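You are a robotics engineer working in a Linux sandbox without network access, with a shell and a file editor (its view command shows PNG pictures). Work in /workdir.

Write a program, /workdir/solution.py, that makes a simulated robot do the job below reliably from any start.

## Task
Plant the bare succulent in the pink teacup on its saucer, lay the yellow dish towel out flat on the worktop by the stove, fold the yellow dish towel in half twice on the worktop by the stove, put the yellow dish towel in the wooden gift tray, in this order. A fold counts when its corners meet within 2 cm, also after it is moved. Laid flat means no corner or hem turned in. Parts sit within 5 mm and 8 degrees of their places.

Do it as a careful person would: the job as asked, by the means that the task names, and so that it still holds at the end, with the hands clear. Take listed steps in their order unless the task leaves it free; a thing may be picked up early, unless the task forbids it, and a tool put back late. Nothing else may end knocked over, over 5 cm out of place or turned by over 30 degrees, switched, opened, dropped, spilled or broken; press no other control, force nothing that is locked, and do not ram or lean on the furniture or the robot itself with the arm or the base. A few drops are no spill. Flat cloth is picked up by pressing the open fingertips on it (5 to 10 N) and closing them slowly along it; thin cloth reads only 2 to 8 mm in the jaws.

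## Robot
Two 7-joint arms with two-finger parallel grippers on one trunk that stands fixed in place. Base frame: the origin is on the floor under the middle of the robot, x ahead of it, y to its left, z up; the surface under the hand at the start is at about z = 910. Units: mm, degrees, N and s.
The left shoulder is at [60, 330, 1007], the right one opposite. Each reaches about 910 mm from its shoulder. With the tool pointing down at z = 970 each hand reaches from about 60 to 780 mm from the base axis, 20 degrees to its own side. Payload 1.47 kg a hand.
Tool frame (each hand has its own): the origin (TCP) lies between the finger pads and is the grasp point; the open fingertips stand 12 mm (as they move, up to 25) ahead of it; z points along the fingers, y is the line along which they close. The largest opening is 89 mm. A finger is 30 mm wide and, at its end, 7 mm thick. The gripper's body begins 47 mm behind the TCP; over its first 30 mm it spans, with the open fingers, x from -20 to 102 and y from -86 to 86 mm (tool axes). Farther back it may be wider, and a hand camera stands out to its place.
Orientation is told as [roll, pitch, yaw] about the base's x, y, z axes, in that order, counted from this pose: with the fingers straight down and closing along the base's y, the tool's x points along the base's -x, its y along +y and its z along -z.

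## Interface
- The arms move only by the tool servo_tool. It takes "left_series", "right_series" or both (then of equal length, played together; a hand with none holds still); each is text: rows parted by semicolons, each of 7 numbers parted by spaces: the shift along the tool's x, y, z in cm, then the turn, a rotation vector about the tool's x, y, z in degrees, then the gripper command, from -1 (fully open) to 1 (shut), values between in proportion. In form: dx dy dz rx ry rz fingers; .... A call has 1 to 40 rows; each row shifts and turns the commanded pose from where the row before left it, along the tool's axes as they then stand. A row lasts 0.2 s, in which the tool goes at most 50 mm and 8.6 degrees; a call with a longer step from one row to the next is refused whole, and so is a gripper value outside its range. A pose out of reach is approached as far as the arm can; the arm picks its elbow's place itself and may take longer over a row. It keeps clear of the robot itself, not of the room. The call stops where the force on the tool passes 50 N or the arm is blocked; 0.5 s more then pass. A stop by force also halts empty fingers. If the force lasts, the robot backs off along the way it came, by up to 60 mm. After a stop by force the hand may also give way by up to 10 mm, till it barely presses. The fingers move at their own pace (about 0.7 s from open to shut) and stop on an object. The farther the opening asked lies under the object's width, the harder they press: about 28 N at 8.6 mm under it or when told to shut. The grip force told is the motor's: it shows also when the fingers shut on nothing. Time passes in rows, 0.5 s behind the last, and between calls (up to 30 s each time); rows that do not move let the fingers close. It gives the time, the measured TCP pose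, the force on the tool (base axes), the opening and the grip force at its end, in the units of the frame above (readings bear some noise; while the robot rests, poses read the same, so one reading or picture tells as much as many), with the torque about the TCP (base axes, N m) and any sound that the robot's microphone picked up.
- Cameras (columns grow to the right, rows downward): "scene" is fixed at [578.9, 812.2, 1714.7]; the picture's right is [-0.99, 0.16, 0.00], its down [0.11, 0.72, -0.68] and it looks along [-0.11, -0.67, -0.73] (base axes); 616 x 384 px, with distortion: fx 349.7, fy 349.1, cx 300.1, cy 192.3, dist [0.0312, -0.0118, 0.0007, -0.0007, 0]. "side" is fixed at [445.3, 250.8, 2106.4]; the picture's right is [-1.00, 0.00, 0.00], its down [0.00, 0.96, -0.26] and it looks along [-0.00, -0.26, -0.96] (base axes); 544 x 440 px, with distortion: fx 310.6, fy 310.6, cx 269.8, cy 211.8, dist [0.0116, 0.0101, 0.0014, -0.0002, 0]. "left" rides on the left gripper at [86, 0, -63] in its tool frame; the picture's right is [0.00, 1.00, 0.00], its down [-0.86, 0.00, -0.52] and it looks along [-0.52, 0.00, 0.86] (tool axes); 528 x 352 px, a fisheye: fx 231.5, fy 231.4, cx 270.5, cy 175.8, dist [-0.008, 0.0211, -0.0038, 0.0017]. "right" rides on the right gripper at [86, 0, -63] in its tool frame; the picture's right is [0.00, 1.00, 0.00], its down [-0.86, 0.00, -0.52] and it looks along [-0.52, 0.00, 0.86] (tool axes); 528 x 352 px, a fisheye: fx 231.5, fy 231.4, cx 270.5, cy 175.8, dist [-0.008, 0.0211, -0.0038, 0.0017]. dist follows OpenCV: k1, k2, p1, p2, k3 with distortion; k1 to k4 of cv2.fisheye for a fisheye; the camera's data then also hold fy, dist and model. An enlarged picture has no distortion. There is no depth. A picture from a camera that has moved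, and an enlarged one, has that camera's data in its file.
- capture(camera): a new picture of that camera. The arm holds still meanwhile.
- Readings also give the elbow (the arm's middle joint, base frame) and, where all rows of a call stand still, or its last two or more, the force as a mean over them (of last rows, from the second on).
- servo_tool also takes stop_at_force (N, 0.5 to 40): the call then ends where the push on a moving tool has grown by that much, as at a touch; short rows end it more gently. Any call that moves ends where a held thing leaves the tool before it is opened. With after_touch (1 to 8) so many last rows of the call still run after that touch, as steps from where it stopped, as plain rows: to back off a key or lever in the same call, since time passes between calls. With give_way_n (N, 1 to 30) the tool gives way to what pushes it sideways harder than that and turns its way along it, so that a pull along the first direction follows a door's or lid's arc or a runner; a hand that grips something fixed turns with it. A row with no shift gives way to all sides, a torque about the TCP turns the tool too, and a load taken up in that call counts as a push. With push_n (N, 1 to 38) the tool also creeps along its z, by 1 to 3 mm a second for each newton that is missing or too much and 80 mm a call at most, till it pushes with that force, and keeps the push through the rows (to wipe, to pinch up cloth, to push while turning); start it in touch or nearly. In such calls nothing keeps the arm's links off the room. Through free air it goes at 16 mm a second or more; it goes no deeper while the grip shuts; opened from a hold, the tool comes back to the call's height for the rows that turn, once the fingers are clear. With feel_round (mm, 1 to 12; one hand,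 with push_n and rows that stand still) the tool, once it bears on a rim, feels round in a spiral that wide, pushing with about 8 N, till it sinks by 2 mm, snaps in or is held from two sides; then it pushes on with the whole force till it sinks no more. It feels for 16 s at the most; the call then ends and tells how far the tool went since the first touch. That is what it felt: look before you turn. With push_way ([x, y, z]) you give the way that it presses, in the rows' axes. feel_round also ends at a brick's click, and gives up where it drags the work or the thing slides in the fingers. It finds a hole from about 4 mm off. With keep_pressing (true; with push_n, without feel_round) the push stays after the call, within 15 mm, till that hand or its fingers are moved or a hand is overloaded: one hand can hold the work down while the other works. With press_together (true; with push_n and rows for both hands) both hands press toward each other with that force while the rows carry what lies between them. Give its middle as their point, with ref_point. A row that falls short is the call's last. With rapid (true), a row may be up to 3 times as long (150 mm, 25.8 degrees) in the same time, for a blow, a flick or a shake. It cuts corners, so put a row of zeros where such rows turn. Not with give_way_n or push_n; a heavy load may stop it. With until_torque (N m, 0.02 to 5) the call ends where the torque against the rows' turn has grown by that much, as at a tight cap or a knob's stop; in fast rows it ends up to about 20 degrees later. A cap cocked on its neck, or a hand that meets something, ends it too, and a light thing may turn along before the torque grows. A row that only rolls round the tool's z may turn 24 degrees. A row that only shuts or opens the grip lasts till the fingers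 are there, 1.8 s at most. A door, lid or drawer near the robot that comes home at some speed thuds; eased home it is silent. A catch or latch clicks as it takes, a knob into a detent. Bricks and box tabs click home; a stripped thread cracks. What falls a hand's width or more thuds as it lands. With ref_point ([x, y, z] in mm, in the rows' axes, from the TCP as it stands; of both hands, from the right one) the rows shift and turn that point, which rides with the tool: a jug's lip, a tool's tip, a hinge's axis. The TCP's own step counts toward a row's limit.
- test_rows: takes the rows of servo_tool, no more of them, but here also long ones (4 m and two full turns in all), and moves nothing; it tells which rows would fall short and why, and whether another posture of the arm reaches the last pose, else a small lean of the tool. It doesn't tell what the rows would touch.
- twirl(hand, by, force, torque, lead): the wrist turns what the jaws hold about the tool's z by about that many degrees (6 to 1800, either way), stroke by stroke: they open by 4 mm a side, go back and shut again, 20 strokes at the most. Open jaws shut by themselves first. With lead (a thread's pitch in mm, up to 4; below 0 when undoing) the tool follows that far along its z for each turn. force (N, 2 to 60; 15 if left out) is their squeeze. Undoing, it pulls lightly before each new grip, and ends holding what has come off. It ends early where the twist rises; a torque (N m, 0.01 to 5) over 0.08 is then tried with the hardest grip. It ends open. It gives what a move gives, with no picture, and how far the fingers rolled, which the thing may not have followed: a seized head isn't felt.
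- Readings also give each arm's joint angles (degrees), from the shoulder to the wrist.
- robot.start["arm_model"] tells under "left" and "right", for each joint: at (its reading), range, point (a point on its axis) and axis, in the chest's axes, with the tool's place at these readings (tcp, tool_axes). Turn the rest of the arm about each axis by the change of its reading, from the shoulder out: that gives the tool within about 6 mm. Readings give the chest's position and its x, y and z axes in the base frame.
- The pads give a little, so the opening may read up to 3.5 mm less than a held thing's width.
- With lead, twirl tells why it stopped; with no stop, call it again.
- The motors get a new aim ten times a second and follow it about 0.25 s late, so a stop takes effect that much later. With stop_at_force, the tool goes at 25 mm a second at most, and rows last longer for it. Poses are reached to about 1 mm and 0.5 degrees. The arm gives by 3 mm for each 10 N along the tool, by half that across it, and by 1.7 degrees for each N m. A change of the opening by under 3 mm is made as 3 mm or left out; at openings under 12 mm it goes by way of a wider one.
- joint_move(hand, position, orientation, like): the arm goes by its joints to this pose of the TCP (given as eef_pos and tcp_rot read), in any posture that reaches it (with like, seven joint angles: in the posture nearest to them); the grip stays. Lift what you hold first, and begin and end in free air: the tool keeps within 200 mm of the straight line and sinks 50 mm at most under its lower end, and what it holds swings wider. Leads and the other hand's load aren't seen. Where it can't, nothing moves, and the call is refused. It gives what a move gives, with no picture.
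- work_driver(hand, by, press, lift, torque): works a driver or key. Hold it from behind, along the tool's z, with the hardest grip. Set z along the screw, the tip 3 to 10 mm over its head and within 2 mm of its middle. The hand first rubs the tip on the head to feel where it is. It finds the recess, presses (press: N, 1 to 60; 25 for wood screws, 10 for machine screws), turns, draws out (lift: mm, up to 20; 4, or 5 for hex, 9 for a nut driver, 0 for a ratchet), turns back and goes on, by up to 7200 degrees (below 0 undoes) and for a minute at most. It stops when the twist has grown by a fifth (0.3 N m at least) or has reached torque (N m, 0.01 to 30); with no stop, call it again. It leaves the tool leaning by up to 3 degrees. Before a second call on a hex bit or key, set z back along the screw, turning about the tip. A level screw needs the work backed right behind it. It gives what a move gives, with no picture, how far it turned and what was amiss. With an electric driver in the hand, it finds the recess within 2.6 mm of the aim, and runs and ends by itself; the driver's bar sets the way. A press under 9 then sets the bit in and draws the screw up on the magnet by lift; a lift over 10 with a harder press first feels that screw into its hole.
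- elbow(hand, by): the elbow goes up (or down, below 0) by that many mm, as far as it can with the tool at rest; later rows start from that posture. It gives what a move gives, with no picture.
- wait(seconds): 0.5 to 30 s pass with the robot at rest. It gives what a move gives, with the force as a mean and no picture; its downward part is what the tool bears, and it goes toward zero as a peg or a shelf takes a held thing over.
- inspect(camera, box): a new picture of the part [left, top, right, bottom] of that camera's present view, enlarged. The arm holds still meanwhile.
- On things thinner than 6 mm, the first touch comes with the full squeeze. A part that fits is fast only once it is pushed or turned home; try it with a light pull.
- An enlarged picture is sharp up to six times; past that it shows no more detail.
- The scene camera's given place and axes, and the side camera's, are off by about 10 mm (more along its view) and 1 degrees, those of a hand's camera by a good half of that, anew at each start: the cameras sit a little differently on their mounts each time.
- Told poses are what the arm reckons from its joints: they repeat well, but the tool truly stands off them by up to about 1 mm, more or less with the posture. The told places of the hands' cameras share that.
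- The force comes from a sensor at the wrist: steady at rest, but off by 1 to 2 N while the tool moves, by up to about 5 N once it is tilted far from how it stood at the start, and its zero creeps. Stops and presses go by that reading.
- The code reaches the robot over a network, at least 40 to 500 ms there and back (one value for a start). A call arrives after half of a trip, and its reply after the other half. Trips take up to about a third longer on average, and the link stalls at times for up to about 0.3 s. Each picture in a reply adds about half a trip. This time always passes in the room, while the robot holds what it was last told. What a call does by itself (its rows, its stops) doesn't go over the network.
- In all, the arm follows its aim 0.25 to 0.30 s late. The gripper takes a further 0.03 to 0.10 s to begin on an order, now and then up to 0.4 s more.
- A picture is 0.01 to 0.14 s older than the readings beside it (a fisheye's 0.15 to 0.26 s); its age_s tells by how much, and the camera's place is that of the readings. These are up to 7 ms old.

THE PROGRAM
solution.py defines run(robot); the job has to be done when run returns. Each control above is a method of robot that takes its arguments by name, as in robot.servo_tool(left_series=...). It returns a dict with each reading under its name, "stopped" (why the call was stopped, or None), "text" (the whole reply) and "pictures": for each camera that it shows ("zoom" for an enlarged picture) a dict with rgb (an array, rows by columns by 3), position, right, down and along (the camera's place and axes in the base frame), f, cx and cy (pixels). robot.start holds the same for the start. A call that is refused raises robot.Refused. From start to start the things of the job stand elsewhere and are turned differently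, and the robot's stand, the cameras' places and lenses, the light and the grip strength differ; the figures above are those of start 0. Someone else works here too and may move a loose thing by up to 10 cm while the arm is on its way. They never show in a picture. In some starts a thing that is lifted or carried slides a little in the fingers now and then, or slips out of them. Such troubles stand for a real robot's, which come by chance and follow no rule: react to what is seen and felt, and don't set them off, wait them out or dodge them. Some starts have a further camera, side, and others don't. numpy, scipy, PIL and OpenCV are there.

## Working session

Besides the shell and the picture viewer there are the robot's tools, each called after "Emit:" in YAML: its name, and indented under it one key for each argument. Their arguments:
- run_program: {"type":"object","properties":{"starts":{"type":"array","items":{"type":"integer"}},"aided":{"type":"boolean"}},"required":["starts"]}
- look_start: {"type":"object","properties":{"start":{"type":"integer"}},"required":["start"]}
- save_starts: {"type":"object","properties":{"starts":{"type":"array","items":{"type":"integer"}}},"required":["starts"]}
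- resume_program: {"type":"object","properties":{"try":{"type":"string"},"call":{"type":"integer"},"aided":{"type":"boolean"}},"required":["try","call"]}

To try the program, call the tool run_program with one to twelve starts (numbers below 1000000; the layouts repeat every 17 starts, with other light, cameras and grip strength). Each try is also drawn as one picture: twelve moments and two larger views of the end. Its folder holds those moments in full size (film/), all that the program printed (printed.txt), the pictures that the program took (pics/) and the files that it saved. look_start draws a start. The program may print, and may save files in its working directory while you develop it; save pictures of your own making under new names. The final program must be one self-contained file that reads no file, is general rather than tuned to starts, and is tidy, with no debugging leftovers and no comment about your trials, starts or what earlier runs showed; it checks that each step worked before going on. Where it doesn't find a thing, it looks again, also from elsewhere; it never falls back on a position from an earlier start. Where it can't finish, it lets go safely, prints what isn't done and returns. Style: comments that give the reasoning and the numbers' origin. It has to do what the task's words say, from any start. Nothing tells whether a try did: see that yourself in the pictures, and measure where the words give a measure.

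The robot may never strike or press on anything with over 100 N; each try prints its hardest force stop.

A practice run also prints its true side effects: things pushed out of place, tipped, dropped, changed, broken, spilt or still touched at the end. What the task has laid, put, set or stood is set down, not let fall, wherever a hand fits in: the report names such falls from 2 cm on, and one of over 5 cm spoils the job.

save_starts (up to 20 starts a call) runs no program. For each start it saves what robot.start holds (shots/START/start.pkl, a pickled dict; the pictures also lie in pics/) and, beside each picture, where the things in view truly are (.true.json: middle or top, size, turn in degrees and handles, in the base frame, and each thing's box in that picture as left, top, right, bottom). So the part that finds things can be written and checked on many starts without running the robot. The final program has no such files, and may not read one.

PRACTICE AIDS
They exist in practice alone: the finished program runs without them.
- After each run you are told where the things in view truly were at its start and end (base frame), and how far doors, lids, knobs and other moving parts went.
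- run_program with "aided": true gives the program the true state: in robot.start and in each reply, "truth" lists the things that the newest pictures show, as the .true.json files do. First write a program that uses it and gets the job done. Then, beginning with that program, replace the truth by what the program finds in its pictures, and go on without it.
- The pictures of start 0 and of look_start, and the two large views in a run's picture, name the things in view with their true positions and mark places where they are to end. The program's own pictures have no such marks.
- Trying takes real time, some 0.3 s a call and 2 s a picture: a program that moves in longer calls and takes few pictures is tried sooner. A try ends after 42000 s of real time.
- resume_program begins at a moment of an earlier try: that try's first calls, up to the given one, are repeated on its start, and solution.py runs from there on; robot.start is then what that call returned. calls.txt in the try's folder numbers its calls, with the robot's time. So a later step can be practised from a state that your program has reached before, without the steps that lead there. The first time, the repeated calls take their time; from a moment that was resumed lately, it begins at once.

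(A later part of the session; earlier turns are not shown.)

View /workdir/v/m.png

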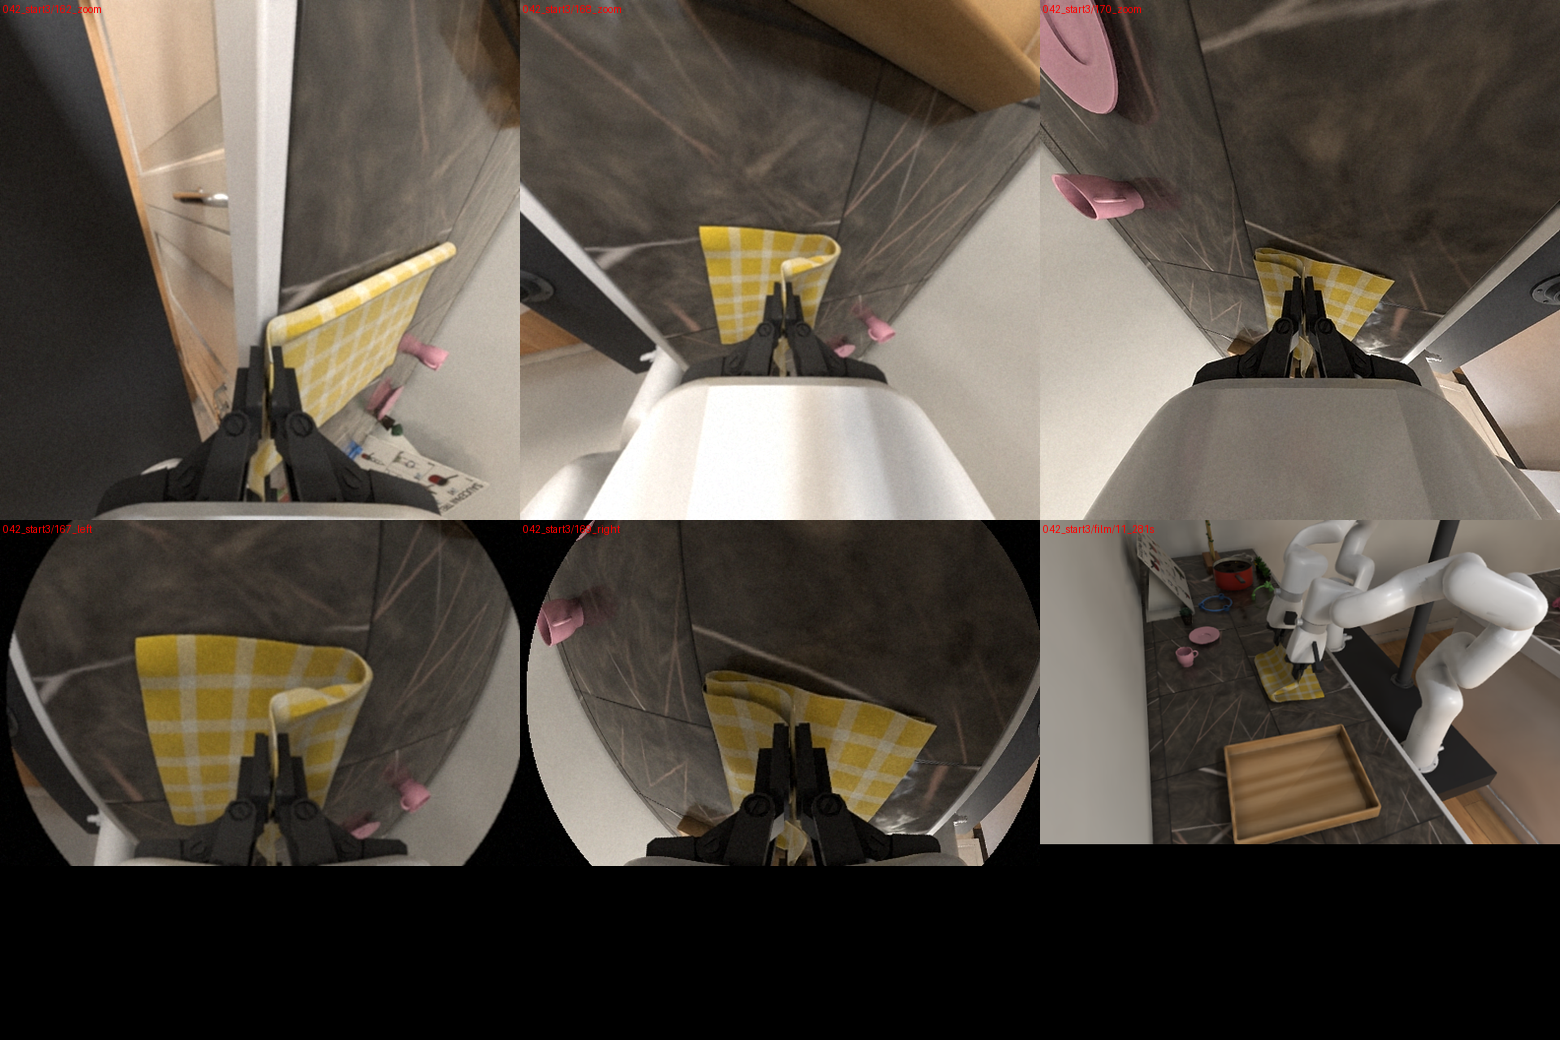

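```bash
cd /workdir && ls && ls src runs | head -100 && wc -l src/*.py && cat mk.sh show.sh
```

```text
lay.py
lib.py
mc.py
mk.sh
mont.py
pics
room.py
runs
shots
show.sh
solution.py
src
start0
summ.py
t1.py
t2.py
t3.py
t4.py
t5.py
t6.py
v
runs:
002_start0
003_start0
004_start0
005_start0
006_start0
007_start0
008_start0
009_start8
010_start8
011_start0
012_start0
013_start0
014_start0
015_start0
016_start1
016_start14
016_start9
017_start16
018_start14
018_start3
018_start4
018_start7
019_start4
020_start14
020_start3
020_start4
020_start7
021_start13
021_start14
021_start15
021_start3
021_start4
021_start7
022_start3
023_start3
024_start3
025_start3
026_start3
027_start3
028_start3
029_start3
030_start3
031_start3
032_start3
033_start3
034_start3
035_start3
036_start3
037_start3
038_start3
039_start3
040_start4
041_start3
042_start3

src:
a_motion.py
b_view.py
c_eyes.py
cal3.py
d_cloth.py
e1.py
e10.py
e11.py
e12.py
e13.py
e14.py
e15.py
e16.py
e17.py
e18.py
e19.py
e2.py
e20.py
e21.py
e22.py
e23.py
e24.py
e25.py
e26.py
e3.py
e4.py
e5.py
e6.py
e7.py
e8.py
e9.py
f_towel.py
g_fold.py
x_debug.py
x_exp.py
xlib.py
y_dev.py
  214 src/a_motion.py
  123 src/b_view.py
   70 src/c_eyes.py
    8 src/cal3.py
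  122 src/d_cloth.py
   23 src/e1.py
   34 src/e10.py
   15 src/e11.py
   78 src/e12.py
   22 src/e13.py
   11 src/e14.py
   15 src/e15.py
   15 src/e16.py
   42 src/e17.py
   19 src/e18.py
    2 src/e19.py
   14 src/e2.py
   17 src/e20.py
   14 src/e21.py
   21 src/e22.py
   18 src/e23.py
   53 src/e24.py
   29 src/e25.py
   13 src/e26.py
   15 src/e3.py
   16 src/e4.py
   19 src/e5.py
   15 src/e6.py
   43 src/e7.py
   17 src/e8.py
   15 src/e9.py
  206 src/f_towel.py
  126 src/g_fold.py
   45 src/x_debug.py
   19 src/x_exp.py
   50 src/xlib.py
   48 src/y_dev.py
 1626 total
cat src/a_motion.py src/b_view.py src/c_eyes.py src/d_cloth.py src/f_towel.py src/g_fold.py src/x_debug.py src/x_exp.py src/y_dev.py "$@" > solution.py && python3 -c "import ast;ast.parse(open('solution.py').read())"
# montage of the newest run: n zooms, n scenes, n cloth pictures
r=$(ls -d runs/* | tail -1); echo $r; date
python3 mont.py v/m.png ${4:-3} ${5:-440} $(ls $r/pics/*zoom.png 2>/dev/null | tail -$1) $(ls $r/pics/*scene.png 2>/dev/null | tail -$2) $(ls $r/c*.png 2>/dev/null | tail -$3)
```

```bash
cd /workdir && cat src/a_motion.py src/b_view.py
```

```text
import cv2
import numpy as np
from scipy import ndimage
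from scipy.optimize import least_squares
from scipy.spatial.distance import cdist
from scipy.spatial.transform import Rotation
from scipy.stats import theilslopes

HANDS = ("left", "right")
OTHER = {"left": "right", "right": "left"}
SHOULDER = {"left": np.array([60.0, 330.0]), "right": np.array([60.0, -330.0])}
FINGERS_DOWN = np.diag([-1.0, 1.0, -1.0])  # the tool's axes at roll = pitch = yaw = 0
OPEN = 89.0                                # the largest opening, mm
UP = np.array([0.0, 0.0, 1.0])
SIDE = {"left": 1.0, "right": -1.0}        # the sign of y on each hand's own side
INWARD = {"left": 270.0, "right": 90.0}    # the yaw at which the cameras face each other
CRUISE = 1090.0                            # a TCP height that clears all but the far clutter


class Failed(Exception):
    """A step that could not be done; the text says what is missing."""


def unit(v):
    v = np.asarray(v, float)
    return v / max(np.linalg.norm(v), 1e-9)


def heading(v):
    return float(np.degrees(np.arctan2(v[1], v[0])))


def way(degrees):
    return np.array([np.cos(np.radians(degrees)), np.sin(np.radians(degrees))])


def wrap(degrees):
    return (degrees + 180.0) % 360.0 - 180.0


def at(xy, z):
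    return np.array([xy[0], xy[1], z], float)


def dist(a, b):
    return float(np.linalg.norm(np.asarray(a, float) - np.asarray(b, float)))


class Pose:
    """A tool pose with its opening.

    yaw is where the hand's camera faces with the fingers down (the jaws close across that
    way), and is not wrapped, so that it also says which way round the wrist goes. lean is a
    level vector: the fingers swing out toward it by its length in degrees.
    """

    def __init__(self, p, yaw, lean=(0.0, 0.0), width=OPEN):
        self.p, self.yaw = np.array(p, float), float(yaw)
        self.lean, self.width = np.array(lean, float), float(width)

    def but(self, **changes):
        return Pose(**{**vars(self), **changes})

    def shifted(self, by):
        return self.but(p=self.p + by)

    def toward(self, other, share):
        return Pose(**{k: v + (getattr(other, k) - v) * share for k, v in vars(self).items()})

    @property
    def axes(self):
        swing = Rotation.from_rotvec([self.lean[1], -self.lean[0], 0.0], degrees=True)
        return (swing * Rotation.from_euler("z", self.yaw, degrees=True)).as_matrix() @ FINGERS_DOWN


def wrist_yaw(hand, xy, yaw):
    """The turn of this yaw that the wrist has: its stops lie where the camera faces away
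    from the shoulder, so it covers the one full turn from that heading on."""
    out = heading(np.asarray(xy[:2]) - SHOULDER[hand])
    return out + (yaw - out) % 360.0


def wrist_room(hand, xy, yaw):
    """Degrees between this yaw and the wrist's stops."""
    return abs(wrap(yaw - heading(np.asarray(xy[:2]) - SHOULDER[hand])))


def stretch(hand, pose):
    """How far the wrist's bend would lie from the shoulder. By the arm's model the bend is
    247 mm behind the TCP and 76 mm beside the tool's axis, and the straight arm spans 649 mm."""
    z = pose.axes[:, 2]
    back = pose.p - 247 * z - at(SHOULDER[hand], 1007)
    return float(np.hypot(back @ z, np.linalg.norm(np.cross(back, z)) - 76))


def in_reach(hand, pose, toward=None):
    """The pose with the least lean that brings it well within reach. The lean is along the
    tool's x unless a heading is given, so that both fingertips stay level."""
    for degrees in range(0, 81, 2):
        for side in (way(pose.yaw), -way(pose.yaw)) if toward is None else (way(toward),):
            leaned = pose.but(lean=pose.lean + degrees * side)
            if stretch(hand, leaned) < 628:
                return leaned
    return pose


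def raised(hand, pose):
    """A high pose within reach: the fingers lean away from the shoulder as far as it takes."""
    return in_reach(hand, pose, heading(pose.p[:2] - SHOULDER[hand]))


def parked(hand):
    return Pose((270, SIDE[hand] * 400, 1200), INWARD[hand])


class Arms:
    """Turns poses in the base frame into rows, and keeps the newest readings."""

    def __init__(self, robot):
        self.robot, self.now = robot, robot.start
        self.aim = {}
        for hand in HANDS:
            held = self.now[hand + "_grip_force"] > 5
            self.aim[hand] = self.measured(hand, 0.0 if held else self.opening(hand))

    def call(self, name, **arguments):
        reply = getattr(self.robot, name)(**arguments)
        if "left_eef_pos" in reply:
            self.now = reply
        return reply

    def axes(self, hand):
        turn = Rotation.from_euler("xyz", self.now[hand + "_tcp_rot"], degrees=True)
        return turn.as_matrix() @ FINGERS_DOWN

    def place(self, hand):
        return np.array(self.now[hand + "_eef_pos"], float)

    def opening(self, hand):
        return float(self.now[hand + "_gripper_width"])

    def force(self, hand):
        return np.array(self.now[hand + "_wrist_force"], float)

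    def measured(self, hand, width):
        axes, p = self.axes(hand), self.place(hand)
        lean = unit(axes[:2, 2]) * np.degrees(np.arccos(np.clip(-axes[2, 2], -1, 1)))
        turn = Pose(p, 0, lean).axes.T @ axes
        yaw = -heading(turn[:2, 0])
        # The last joint reads zero with the camera facing the shoulder; it settles the turn.
        last = self.now[hand + "_joint angles"][6] * (1 if hand == "left" else -1)
        rough = heading(p[:2] - SHOULDER[hand]) + 180 + last
        return Pose(p, rough + wrap(yaw - rough), lean, width)

    def plan(self, goals, speed, turn_rate, least_rows):
        """Poses row by row through the goals, the hands in step."""
        track = {hand: [self.aim[hand]] for hand in goals}
        for leg in zip(*goals.values()):
            rows = least_rows
            for hand, goal in zip(goals, leg):
                start = track[hand][-1]
                turn = abs(goal.yaw - start.yaw) + dist(goal.lean, start.lean)
                rows = max(rows, dist(goal.p, start.p) / (0.2 * speed), turn / (0.2 * turn_rate))
            rows = int(np.ceil(rows - 0.005))
            for hand, goal in zip(goals, leg):
                start = track[hand][-1]
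                track[hand] += [start.toward(goal, (i + 1) / rows) for i in range(rows)]
        return track

    @staticmethod
    def series(poses):
        rows = []
        for a, b in zip(poses, poses[1:]):
            shift = a.axes.T @ (b.p - a.p) / 10
            turn = Rotation.from_matrix(a.axes.T @ b.axes).as_rotvec(degrees=True)
            grip = np.clip(1 - 2 * b.width / OPEN, -1, 1)
            rows.append(" ".join(f"{v:.4f}" for v in (*shift, *turn, grip)))
        return "; ".join(rows)

    def move(self, goals, speed=230.0, turn_rate=42.0, least_rows=1, **options):
        """Moves the hands through their goals ({hand: pose or list of poses}); True if all
        arrived. The default paces are just under a row's limits of 50 mm and 8.6 degrees."""
        goals = {h: g if isinstance(g, list) else [g] for h, g in goals.items()}
        track = self.plan(goals, speed, turn_rate, least_rows)
        rows = len(next(iter(track.values()))) - 1
        for first in range(0, rows, 40):
            part = {hand: poses[first:first + 41] for hand, poses in track.items()}
            reply = self.call("servo_tool", **options,
                              **{h + "_series": self.series(p) for h, p in part.items()})
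            arrived = not reply["stopped"]
            for hand, poses in part.items():
                real = self.measured(hand, poses[-1].width)
                arrived &= dist(real.p, poses[-1].p) < 8 or "push_n" in options
                # Rows count from the commanded pose, from which a loaded arm stands off.
                loaded = np.linalg.norm(self.force(hand)) > 3 and not options
                self.aim[hand] = poses[-1] if arrived and loaded else real
            if not arrived:
                return False
        return True

    def travel(self, goals):
        """Goes to the goals ({hand: pose}) up, across and down, never low over the things."""
        legs = {}
        for hand, goal in goals.items():
            start = self.aim[hand]
            level = max(CRUISE, min(start.p[2], goal.p[2]))
            legs[hand] = [raised(hand, pose.but(p=at(pose.p, max(pose.p[2], level))))
                          for pose in (start, goal)] + [goal]
        return self.move(legs, least_rows=0)

    def touch(self, hand, depth, force=3.0, speed=25.0):
        """Lowers the hand till it meets something; False if nothing came within the depth."""
        self.move({hand: self.aim[hand].shifted(-depth * UP)}, speed, stop_at_force=force)
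        return bool(self.now["stopped"])


TABLE = 910.0                  # the worktop's height, from the task's description
FRONT, WALL = 198.0, 822.0     # its front edge and the wall behind it, as x


class Sheet:
    """A grid on which pictures are laid out: rows along x, columns along y, or along z if it
    stands upright."""

    def __init__(self, low, high, step, upright=False):
        self.low, self.step, self.upright = np.array(low, float), step, upright
        self.shape = tuple(np.round((np.array(high) - self.low) / step).astype(int) + 1)
        self.xy = self.point(np.moveaxis(np.indices(self.shape), 0, -1))

    @classmethod
    def around(cls, centre, half, step):
        return cls(np.asarray(centre[:2]) - half, np.asarray(centre[:2]) + half, step)

    def point(self, cell):
        return self.low + np.asarray(cell) * self.step

    def read(self, layer, xy):
        """The layer's values at these points; zero off the grid."""
        cells = np.moveaxis((np.asarray(xy) - self.low) / self.step, -1, 0)
        flat = ndimage.map_coordinates(layer.astype(np.float32), cells.reshape(2, -1), order=1)
        return flat.reshape(cells.shape[1:])


class View:
    """A hand camera's picture with its pose. mount holds the camera's shift (mm) and turn
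    (degrees) on the hand, in its own axes, against the place that the robot tells."""

    def __init__(self, hand, picture, mount):
        self.hand, self.picture, self.rgb = hand, picture, np.asarray(picture["rgb"])
        told = np.array([picture[k] for k in ("right", "down", "along")], float).T
        self.axes = told @ Rotation.from_rotvec(mount[3:], degrees=True).as_matrix()
        self.eye = np.array(picture["position"], float) + told @ mount[:3]
        self.focal = np.array([picture["f"], picture.get("fy", picture["f"])], float)
        self.middle = np.array([picture["cx"], picture["cy"]], float)

    def pixel(self, points):
        """Where the points lie in the picture, and whether they show there."""
        local = (np.asarray(points, float) - self.eye) @ self.axes
        across = np.maximum(np.linalg.norm(local[..., :2], axis=-1, keepdims=True), 1e-9)
        angle = np.arctan2(across, local[..., 2:])
        if self.picture.get("model") == "fisheye":
            radius = angle * np.polyval([*self.picture["dist"][::-1], 1.0], angle ** 2)
        else:
            radius = np.tan(np.minimum(angle, 1.5))
        side = local[..., :2] / across
        uv = self.middle + self.focal * radius * side
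        inside = (uv >= 1).all(-1) & (uv <= np.array(self.rgb.shape[1::-1]) - 2).all(-1)
        # The lens goes dark from 1.08 rad out; the fingertips begin 0.15 rad under its axis.
        return uv, inside & (angle[..., 0] < 1.05) & ((angle * side)[..., 1] < 0.13)

    def lay_out(self, sheet, level=TABLE):
        """The picture as seen square on to the sheet, true for what lies at that level."""
        points = np.dstack([sheet.xy, np.full(sheet.shape, level)])
        uv, seen = self.pixel(points[..., [0, 2, 1]] if sheet.upright else points)
        return cv2.remap(self.rgb, uv.astype(np.float32), None, cv2.INTER_LINEAR), seen


def grain_matches(views, sheet):
    """Pairs of places at which two views put the same patch of the worktop's grain."""
    half, search = 16, 11  # cells of 2 mm: 64 mm patches, and twice the mounts' stated error
    grains = []
    for view in views:
        rgb, seen = view.lay_out(sheet)
        grey = np.log(rgb.mean(2, dtype=np.float32) + 10)
        # Only the dark top itself lies at a known height: not its glare, nor what stands on it.
        level = cv2.GaussianBlur(grey, (0, 0), 3)
        seen &= (level < np.median(level[seen]) + 0.5) & (vividness(rgb) < 0.3)
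        clear = ndimage.minimum_filter(seen, 2 * half + 5, mode="constant")
        grains.append((cv2.GaussianBlur(grey, (0, 0), 0.8) - level, clear))
    found, edge = [], half + search
    for i, j in zip(*np.triu_indices(len(views), 1)):
        (one, clear), (two, clear_too) = grains[i], grains[j]
        spots = np.argwhere((clear & clear_too)[edge:-edge:half, edge:-edge:half]) * half + edge
        for r, c in spots:
            score = cv2.matchTemplate(two[r - edge:r + edge + 1, c - edge:c + edge + 1],
                                      one[r - half:r + half + 1, c - half:c + half + 1],
                                      cv2.TM_CCOEFF_NORMED)
            y, x = np.unravel_index(score.argmax(), score.shape)
            if score[y, x] > 0.55 and 0 < min(y, x) and max(y, x) < 2 * search:
                slope = np.array(np.gradient(score[y - 1:y + 2, x - 1:x + 2]))[:, 1, 1]
                bend = np.array([np.diff(score[y - 1:y + 2, x], 2), np.diff(score[y, x - 1:x + 2], 2)])
                shift = np.array([y, x]) - search - slope / np.minimum(bend[:, 0], -1e-6)
                found.append((i, j, *sheet.point((r, c)), *sheet.point(shift + (r, c))))
    return np.array(found).reshape(-1, 6)


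def vividness(rgb):
    smooth = cv2.GaussianBlur(rgb.astype(np.float32), (0, 0), 1.5)
    return np.ptp(smooth, axis=2) / (smooth.max(2) + 40)


def calibrate(views):
    """The cameras' mounts that make these views, taken with differently turned wrists, agree
    on the worktop's grain. The stated error of some 5 mm would miss the saucer's well."""
    sheet = Sheet((FRONT, -700), (WALL, 700), 2.0)
    mounts = np.zeros(12)

    def remounted(values):
        return [View(v.hand, v.picture, values.reshape(2, 6)[HANDS.index(v.hand)]) for v in views]

    for _ in range(2):
        current = remounted(mounts)
        matches = grain_matches(current, sheet)
        which = matches[:, :2].astype(int)
        points = np.dstack([matches[:, 2:].reshape(-1, 2, 2), np.full(which.shape, TABLE)])
        eyes, axes = np.array([v.eye for v in current]), np.array([v.axes for v in current])
        rays = np.einsum("nkij,nki->nkj", axes[which], points - eyes[which])

        def misses(values):
            trial = remounted(values)
            eye = np.array([v.eye for v in trial])[which]
            ray = np.einsum("nkij,nkj->nki", np.array([v.axes for v in trial])[which], rays)
            hit = eye + ray * (TABLE - eye[..., 2:]) / ray[..., 2:]
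            return np.r_[(hit[:, 0, :2] - hit[:, 1, :2]).ravel(), values / np.tile([6, 6, 6, .6, .6, .6], 2)]

        mounts = least_squares(misses, mounts, loss="cauchy", f_scale=1.0).x
    return dict(zip(HANDS, mounts.reshape(2, 6)))
```

```bash
cd /workdir && cat src/c_eyes.py src/d_cloth.py
```

```text
CAMERA = np.array([86.0, 0.0, -63.0])    # a hand's camera in its tool frame
SIGHT = np.array([-0.26, 0.0, 0.966])    # the middle of its free view, clear of the fingertips


def vantage(hand, target, yaw, height):
    """A pose whose camera looks at the target from this far above it: straight down if the
    arm reaches, else from as little toward the shoulder as it takes."""
    for pull in range(0, 600, 10):
        eye = target + at(pull * unit(SHOULDER[hand] - target[:2]), height)
        pose = Pose(eye, yaw)
        for _ in range(8):
            pose.lean += np.degrees(unit(target - eye) - pose.axes @ SIGHT)[:2]
        pose.p = eye - pose.axes @ CAMERA
        if stretch(hand, pose) < 620:
            break
    return pose.but(yaw=wrist_yaw(hand, pose.p, yaw))


class Eyes:
    """The hands' cameras, with their mounts and colour casts as measured on the worktop."""

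    def __init__(self, arms):
        self.arms = arms
        self.mount = {hand: np.zeros(6) for hand in HANDS}
        self.cast = {}

    def snap(self, hand):
        picture = self.arms.call("capture", camera=hand)["pictures"][hand]
        return View(hand, picture, self.mount[hand])

    def close_up(self, hand, target, radius):
        """An enlarged picture of what lies within this radius of the target."""
        wide = self.snap(hand)
        uv, _ = wide.pixel(target)
        half = max(30, wide.focal[0] * np.arctan2(radius, dist(target, wide.eye)))
        size = np.array(wide.rgb.shape[1::-1])
        uv = np.clip(uv, 30, size - 30)
        box = np.r_[np.maximum(uv - half, 0), np.minimum(uv + half, size)]
        reply = self.arms.call("inspect", camera=hand, box=[int(v) for v in box])
        return View(hand, reply["pictures"]["zoom"], self.mount[hand])

    def survey(self):
        """Three views from each hand, a quarter turn apart, which settle the mounts and show
        the whole worktop."""
        views = []
        for x, y, z, turn, lean in ((400, 330, 1270, 0, (0, 0)), (500, 250, 1240, 90, (12, 0)),
                                    (420, 270, 1230, 180, (0, 0))):
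            self.arms.move({hand: Pose((x, SIDE[hand] * y, z), INWARD[hand] - SIDE[hand] * turn, lean)
                            for hand in HANDS})
            self.arms.call("wait", seconds=0.5)
            views += [self.snap(hand) for hand in HANDS]
        self.mount = calibrate(views)
        views = [View(view.hand, view.picture, self.mount[view.hand]) for view in views]
        sheet = Sheet((FRONT + 10, -500), (WALL - 10, 500), 4.0)
        for hand in HANDS:
            laid = [view.lay_out(sheet) for view in views if view.hand == hand]
            tone = np.log(np.vstack([rgb[seen] for rgb, seen in laid]) + 4.0)
            bare = tone[:, 1] < np.median(tone[:, 1])  # the darker half is worktop
            self.cast[hand] = np.median(tone[bare] - tone[bare, 1:2], axis=0)
        return views

    def tones(self, view, sheet, level=TABLE):
        """Layers of log brightness, red over green, and green over blue, with where they were
        seen. The colours count from the worktop's, which takes out light and camera."""
        rgb, seen = view.lay_out(sheet, level)
        tone = np.log(cv2.GaussianBlur(rgb.astype(np.float32), (0, 0), 0.8) + 4) - self.cast[view.hand]
        red, green, blue = np.moveaxis(tone.astype(np.float32), -1, 0)
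        return green, red - green, green - blue, seen


def gap_to(mask, step):
    """Each cell's distance from the mask, mm."""
    return cv2.distanceTransform((~mask).astype(np.uint8), cv2.DIST_L2, cv2.DIST_MASK_PRECISE) * step


def closed(mask, radius, step):
    return gap_to(gap_to(mask, step) > radius, step) > radius - step


def largest(mask):
    labels, count = ndimage.label(mask)
    return labels == 1 + np.argmax(np.bincount(labels.ravel(), minlength=2)[1:]) if count else mask


def outline(mask, sheet):
    """The mask's outer edge, anticlockwise from above, a point every 2 mm."""
    contours, _ = cv2.findContours(mask.astype(np.uint8), cv2.RETR_EXTERNAL, cv2.CHAIN_APPROX_NONE)
    ring = sheet.point(max(contours, key=len)[:, 0, ::-1])
    ring = ndimage.gaussian_filter1d(ring, 1.0, axis=0, mode="wrap")
    if cv2.contourArea(ring.astype(np.float32), True) < 0:
        ring = ring[::-1]
    ring = np.vstack([ring, ring[:1]])
    run = np.r_[0, np.cumsum(np.linalg.norm(np.diff(ring, axis=0), axis=1))]
    return np.array([np.interp(np.arange(0, run[-1], 2.0), run, v) for v in ring.T]).T


class Tip:
    """A pointed place of the towel's outline. Its two hems leave it along the headings
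    hems[0] and hems[1]; the cloth lies anticlockwise from the first."""

    def __init__(self, xy, hems):
        self.xy, self.hems = np.array(xy, float), tuple(hems)
        self.angle = (hems[1] - hems[0]) % 360
        self.inward = hems[0] + self.angle / 2


class Cloth:
    """The towel's outline in one view, laid out on a sheet at the given level."""

    def __init__(self, eyes, view, sheet, level=TABLE + 2):
        self.sheet, self.view, self.level, step = sheet, view, level, sheet.step
        light, red, yellow, self.seen = eyes.tones(view, sheet, level)
        # The checks measure about 1 in green over blue and 0.1 in red over green; the tray's
        # wood has 0.25 and 0.13.
        checks = self.seen & (yellow - 2 * red > 0.3) & (yellow > 0.45) & (red > -0.15)
        checks = ndimage.binary_opening(checks, iterations=max(1, round(1.5 / step)))
        # The bands between them, and along some hems, are 14 mm wide, no darker than the
        # checks, less red than wood and warmer than glare; the worktop is half as bright.
        blur = lambda layer: cv2.GaussianBlur(layer.astype(np.float32), (0, 0), 12 / step)
        shade = blur(light * checks) / np.maximum(blur(checks), 1e-6)
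        bright = light > np.maximum(shade, np.sum(light * checks) / max(checks.sum(), 1) - 0.15) - 0.3
        bands = bright & (yellow - 3 * red > 0.03) & (yellow + red > -0.13)
        body = bands & (gap_to(checks, step) < 24) | closed(checks, 9, step)
        body = ndimage.binary_opening(body & self.seen, iterations=max(1, round(1.5 / step)))
        self.mask = ndimage.binary_fill_holes(largest(closed(body, 4, step)))
        self.area = self.mask.sum() * step ** 2
        self.yellow, self.light = yellow, light
        self.ring = outline(self.mask, sheet) if self.area > 400 else np.zeros((0, 2))

    def tips(self):
        """The outline's corners of under 130 degrees that lie well inside the view."""
        ring, found = self.ring, []
        if len(ring) < 60:
            return found
        ahead, behind = np.roll(ring, -14, 0) - ring, np.roll(ring, 14, 0) - ring
        angle = np.degrees(np.arctan2(*behind.T[::-1]) - np.arctan2(*ahead.T[::-1])) % 360
        clear = self.sheet.read(gap_to(~np.pad(self.seen[1:-1, 1:-1], 1), self.sheet.step), ring) > 5
        for i in np.flatnonzero((angle == ndimage.minimum_filter1d(angle, 21, mode="wrap"))
                                & (angle < 130) & clear):
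            lines = []
            for sign in (1, -1):
                arm = ring[(i + sign * np.arange(3, 26)) % len(ring)]
                along = np.linalg.svd(arm - arm.mean(0))[2][0]
                lines.append((arm.mean(0), along * np.sign(along @ (arm[-1] - arm[0]))))
            (p, u), (q, v) = lines
            meet = p + u * np.linalg.lstsq(np.c_[u, -v], q - p, rcond=None)[0][0]
            found.append(Tip(meet if dist(meet, ring[i]) < 8 else ring[i], (heading(u), heading(v))))
        return found

    def weave(self, xy, radius):
        """The heading of the pattern's bands round a place (to a quarter turn), and how well
        they agree, from 0 to 1."""
        near = np.linalg.norm(self.sheet.xy - xy, axis=-1) < radius
        near &= gap_to(~self.mask, self.sheet.step) > 4
        gx, gy = np.gradient(cv2.GaussianBlur(self.yellow, (0, 0), 1.5 / self.sheet.step))
        slope = (gx + 1j * gy)[near]
        total = np.sum(slope ** 4 / (np.abs(slope) ** 2 + 1e-12))
        return float(np.degrees(np.angle(total)) / 4), abs(total) / (np.sum(np.abs(slope) ** 2) + 1e-12)


class Patch:
    """The four-sided figure that fits the towel's outline, its corners anticlockwise. flaw is
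    how far the two part at the worst: a turned-in corner or a flap shows there."""

    def __init__(self, cloth):
        ring = cloth.ring
        box = cv2.boxPoints(cv2.minAreaRect(ring.astype(np.float32))).astype(float)
        box = box[np.argsort([heading(p - box.mean(0)) for p in box])]
        lines = []
        for a, b in zip(box, np.roll(box, -1, 0)):
            u, length = unit(b - a), dist(a, b)
            along, inside = (ring - a) @ u, (ring - a) @ (-u[1], u[0])
            marks = np.linspace(0.15, 0.85, 15) * length
            edge = [inside[np.abs(along - mark) < 4].min() for mark in marks]
            slope, offset = theilslopes(edge, marks)[:2]
            lines.append((a + offset * np.array([-u[1], u[0]]), u + slope * np.array([-u[1], u[0]])))
        self.corners = np.array([p + u * np.linalg.solve(np.c_[u, -v], q - p)[0]
                                 for (p, u), (q, v) in zip(np.roll(lines, 1, 0), lines)])
        self.centre = self.corners.mean(0)
        self.edges = np.roll(self.corners, -1, 0) - self.corners
        self.sides = np.linalg.norm(self.edges, axis=1)
        border = self.corners + np.linspace(0, 1, 120)[:, None, None] * self.edges
        apart = cdist(border.reshape(-1, 2), ring)
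        self.flaw = max(apart.min(0).max(), apart.min(1).max())

    def short_edge(self):
        """The left and right corner of the short edge that faces the robot most."""
        first = int(self.sides[1::2].sum() < self.sides[::2].sum())
        i = min((first, first + 2), key=lambda i: unit(self.edges[i])[1])
        return self.corners[i], self.corners[(i + 1) % 4]
```

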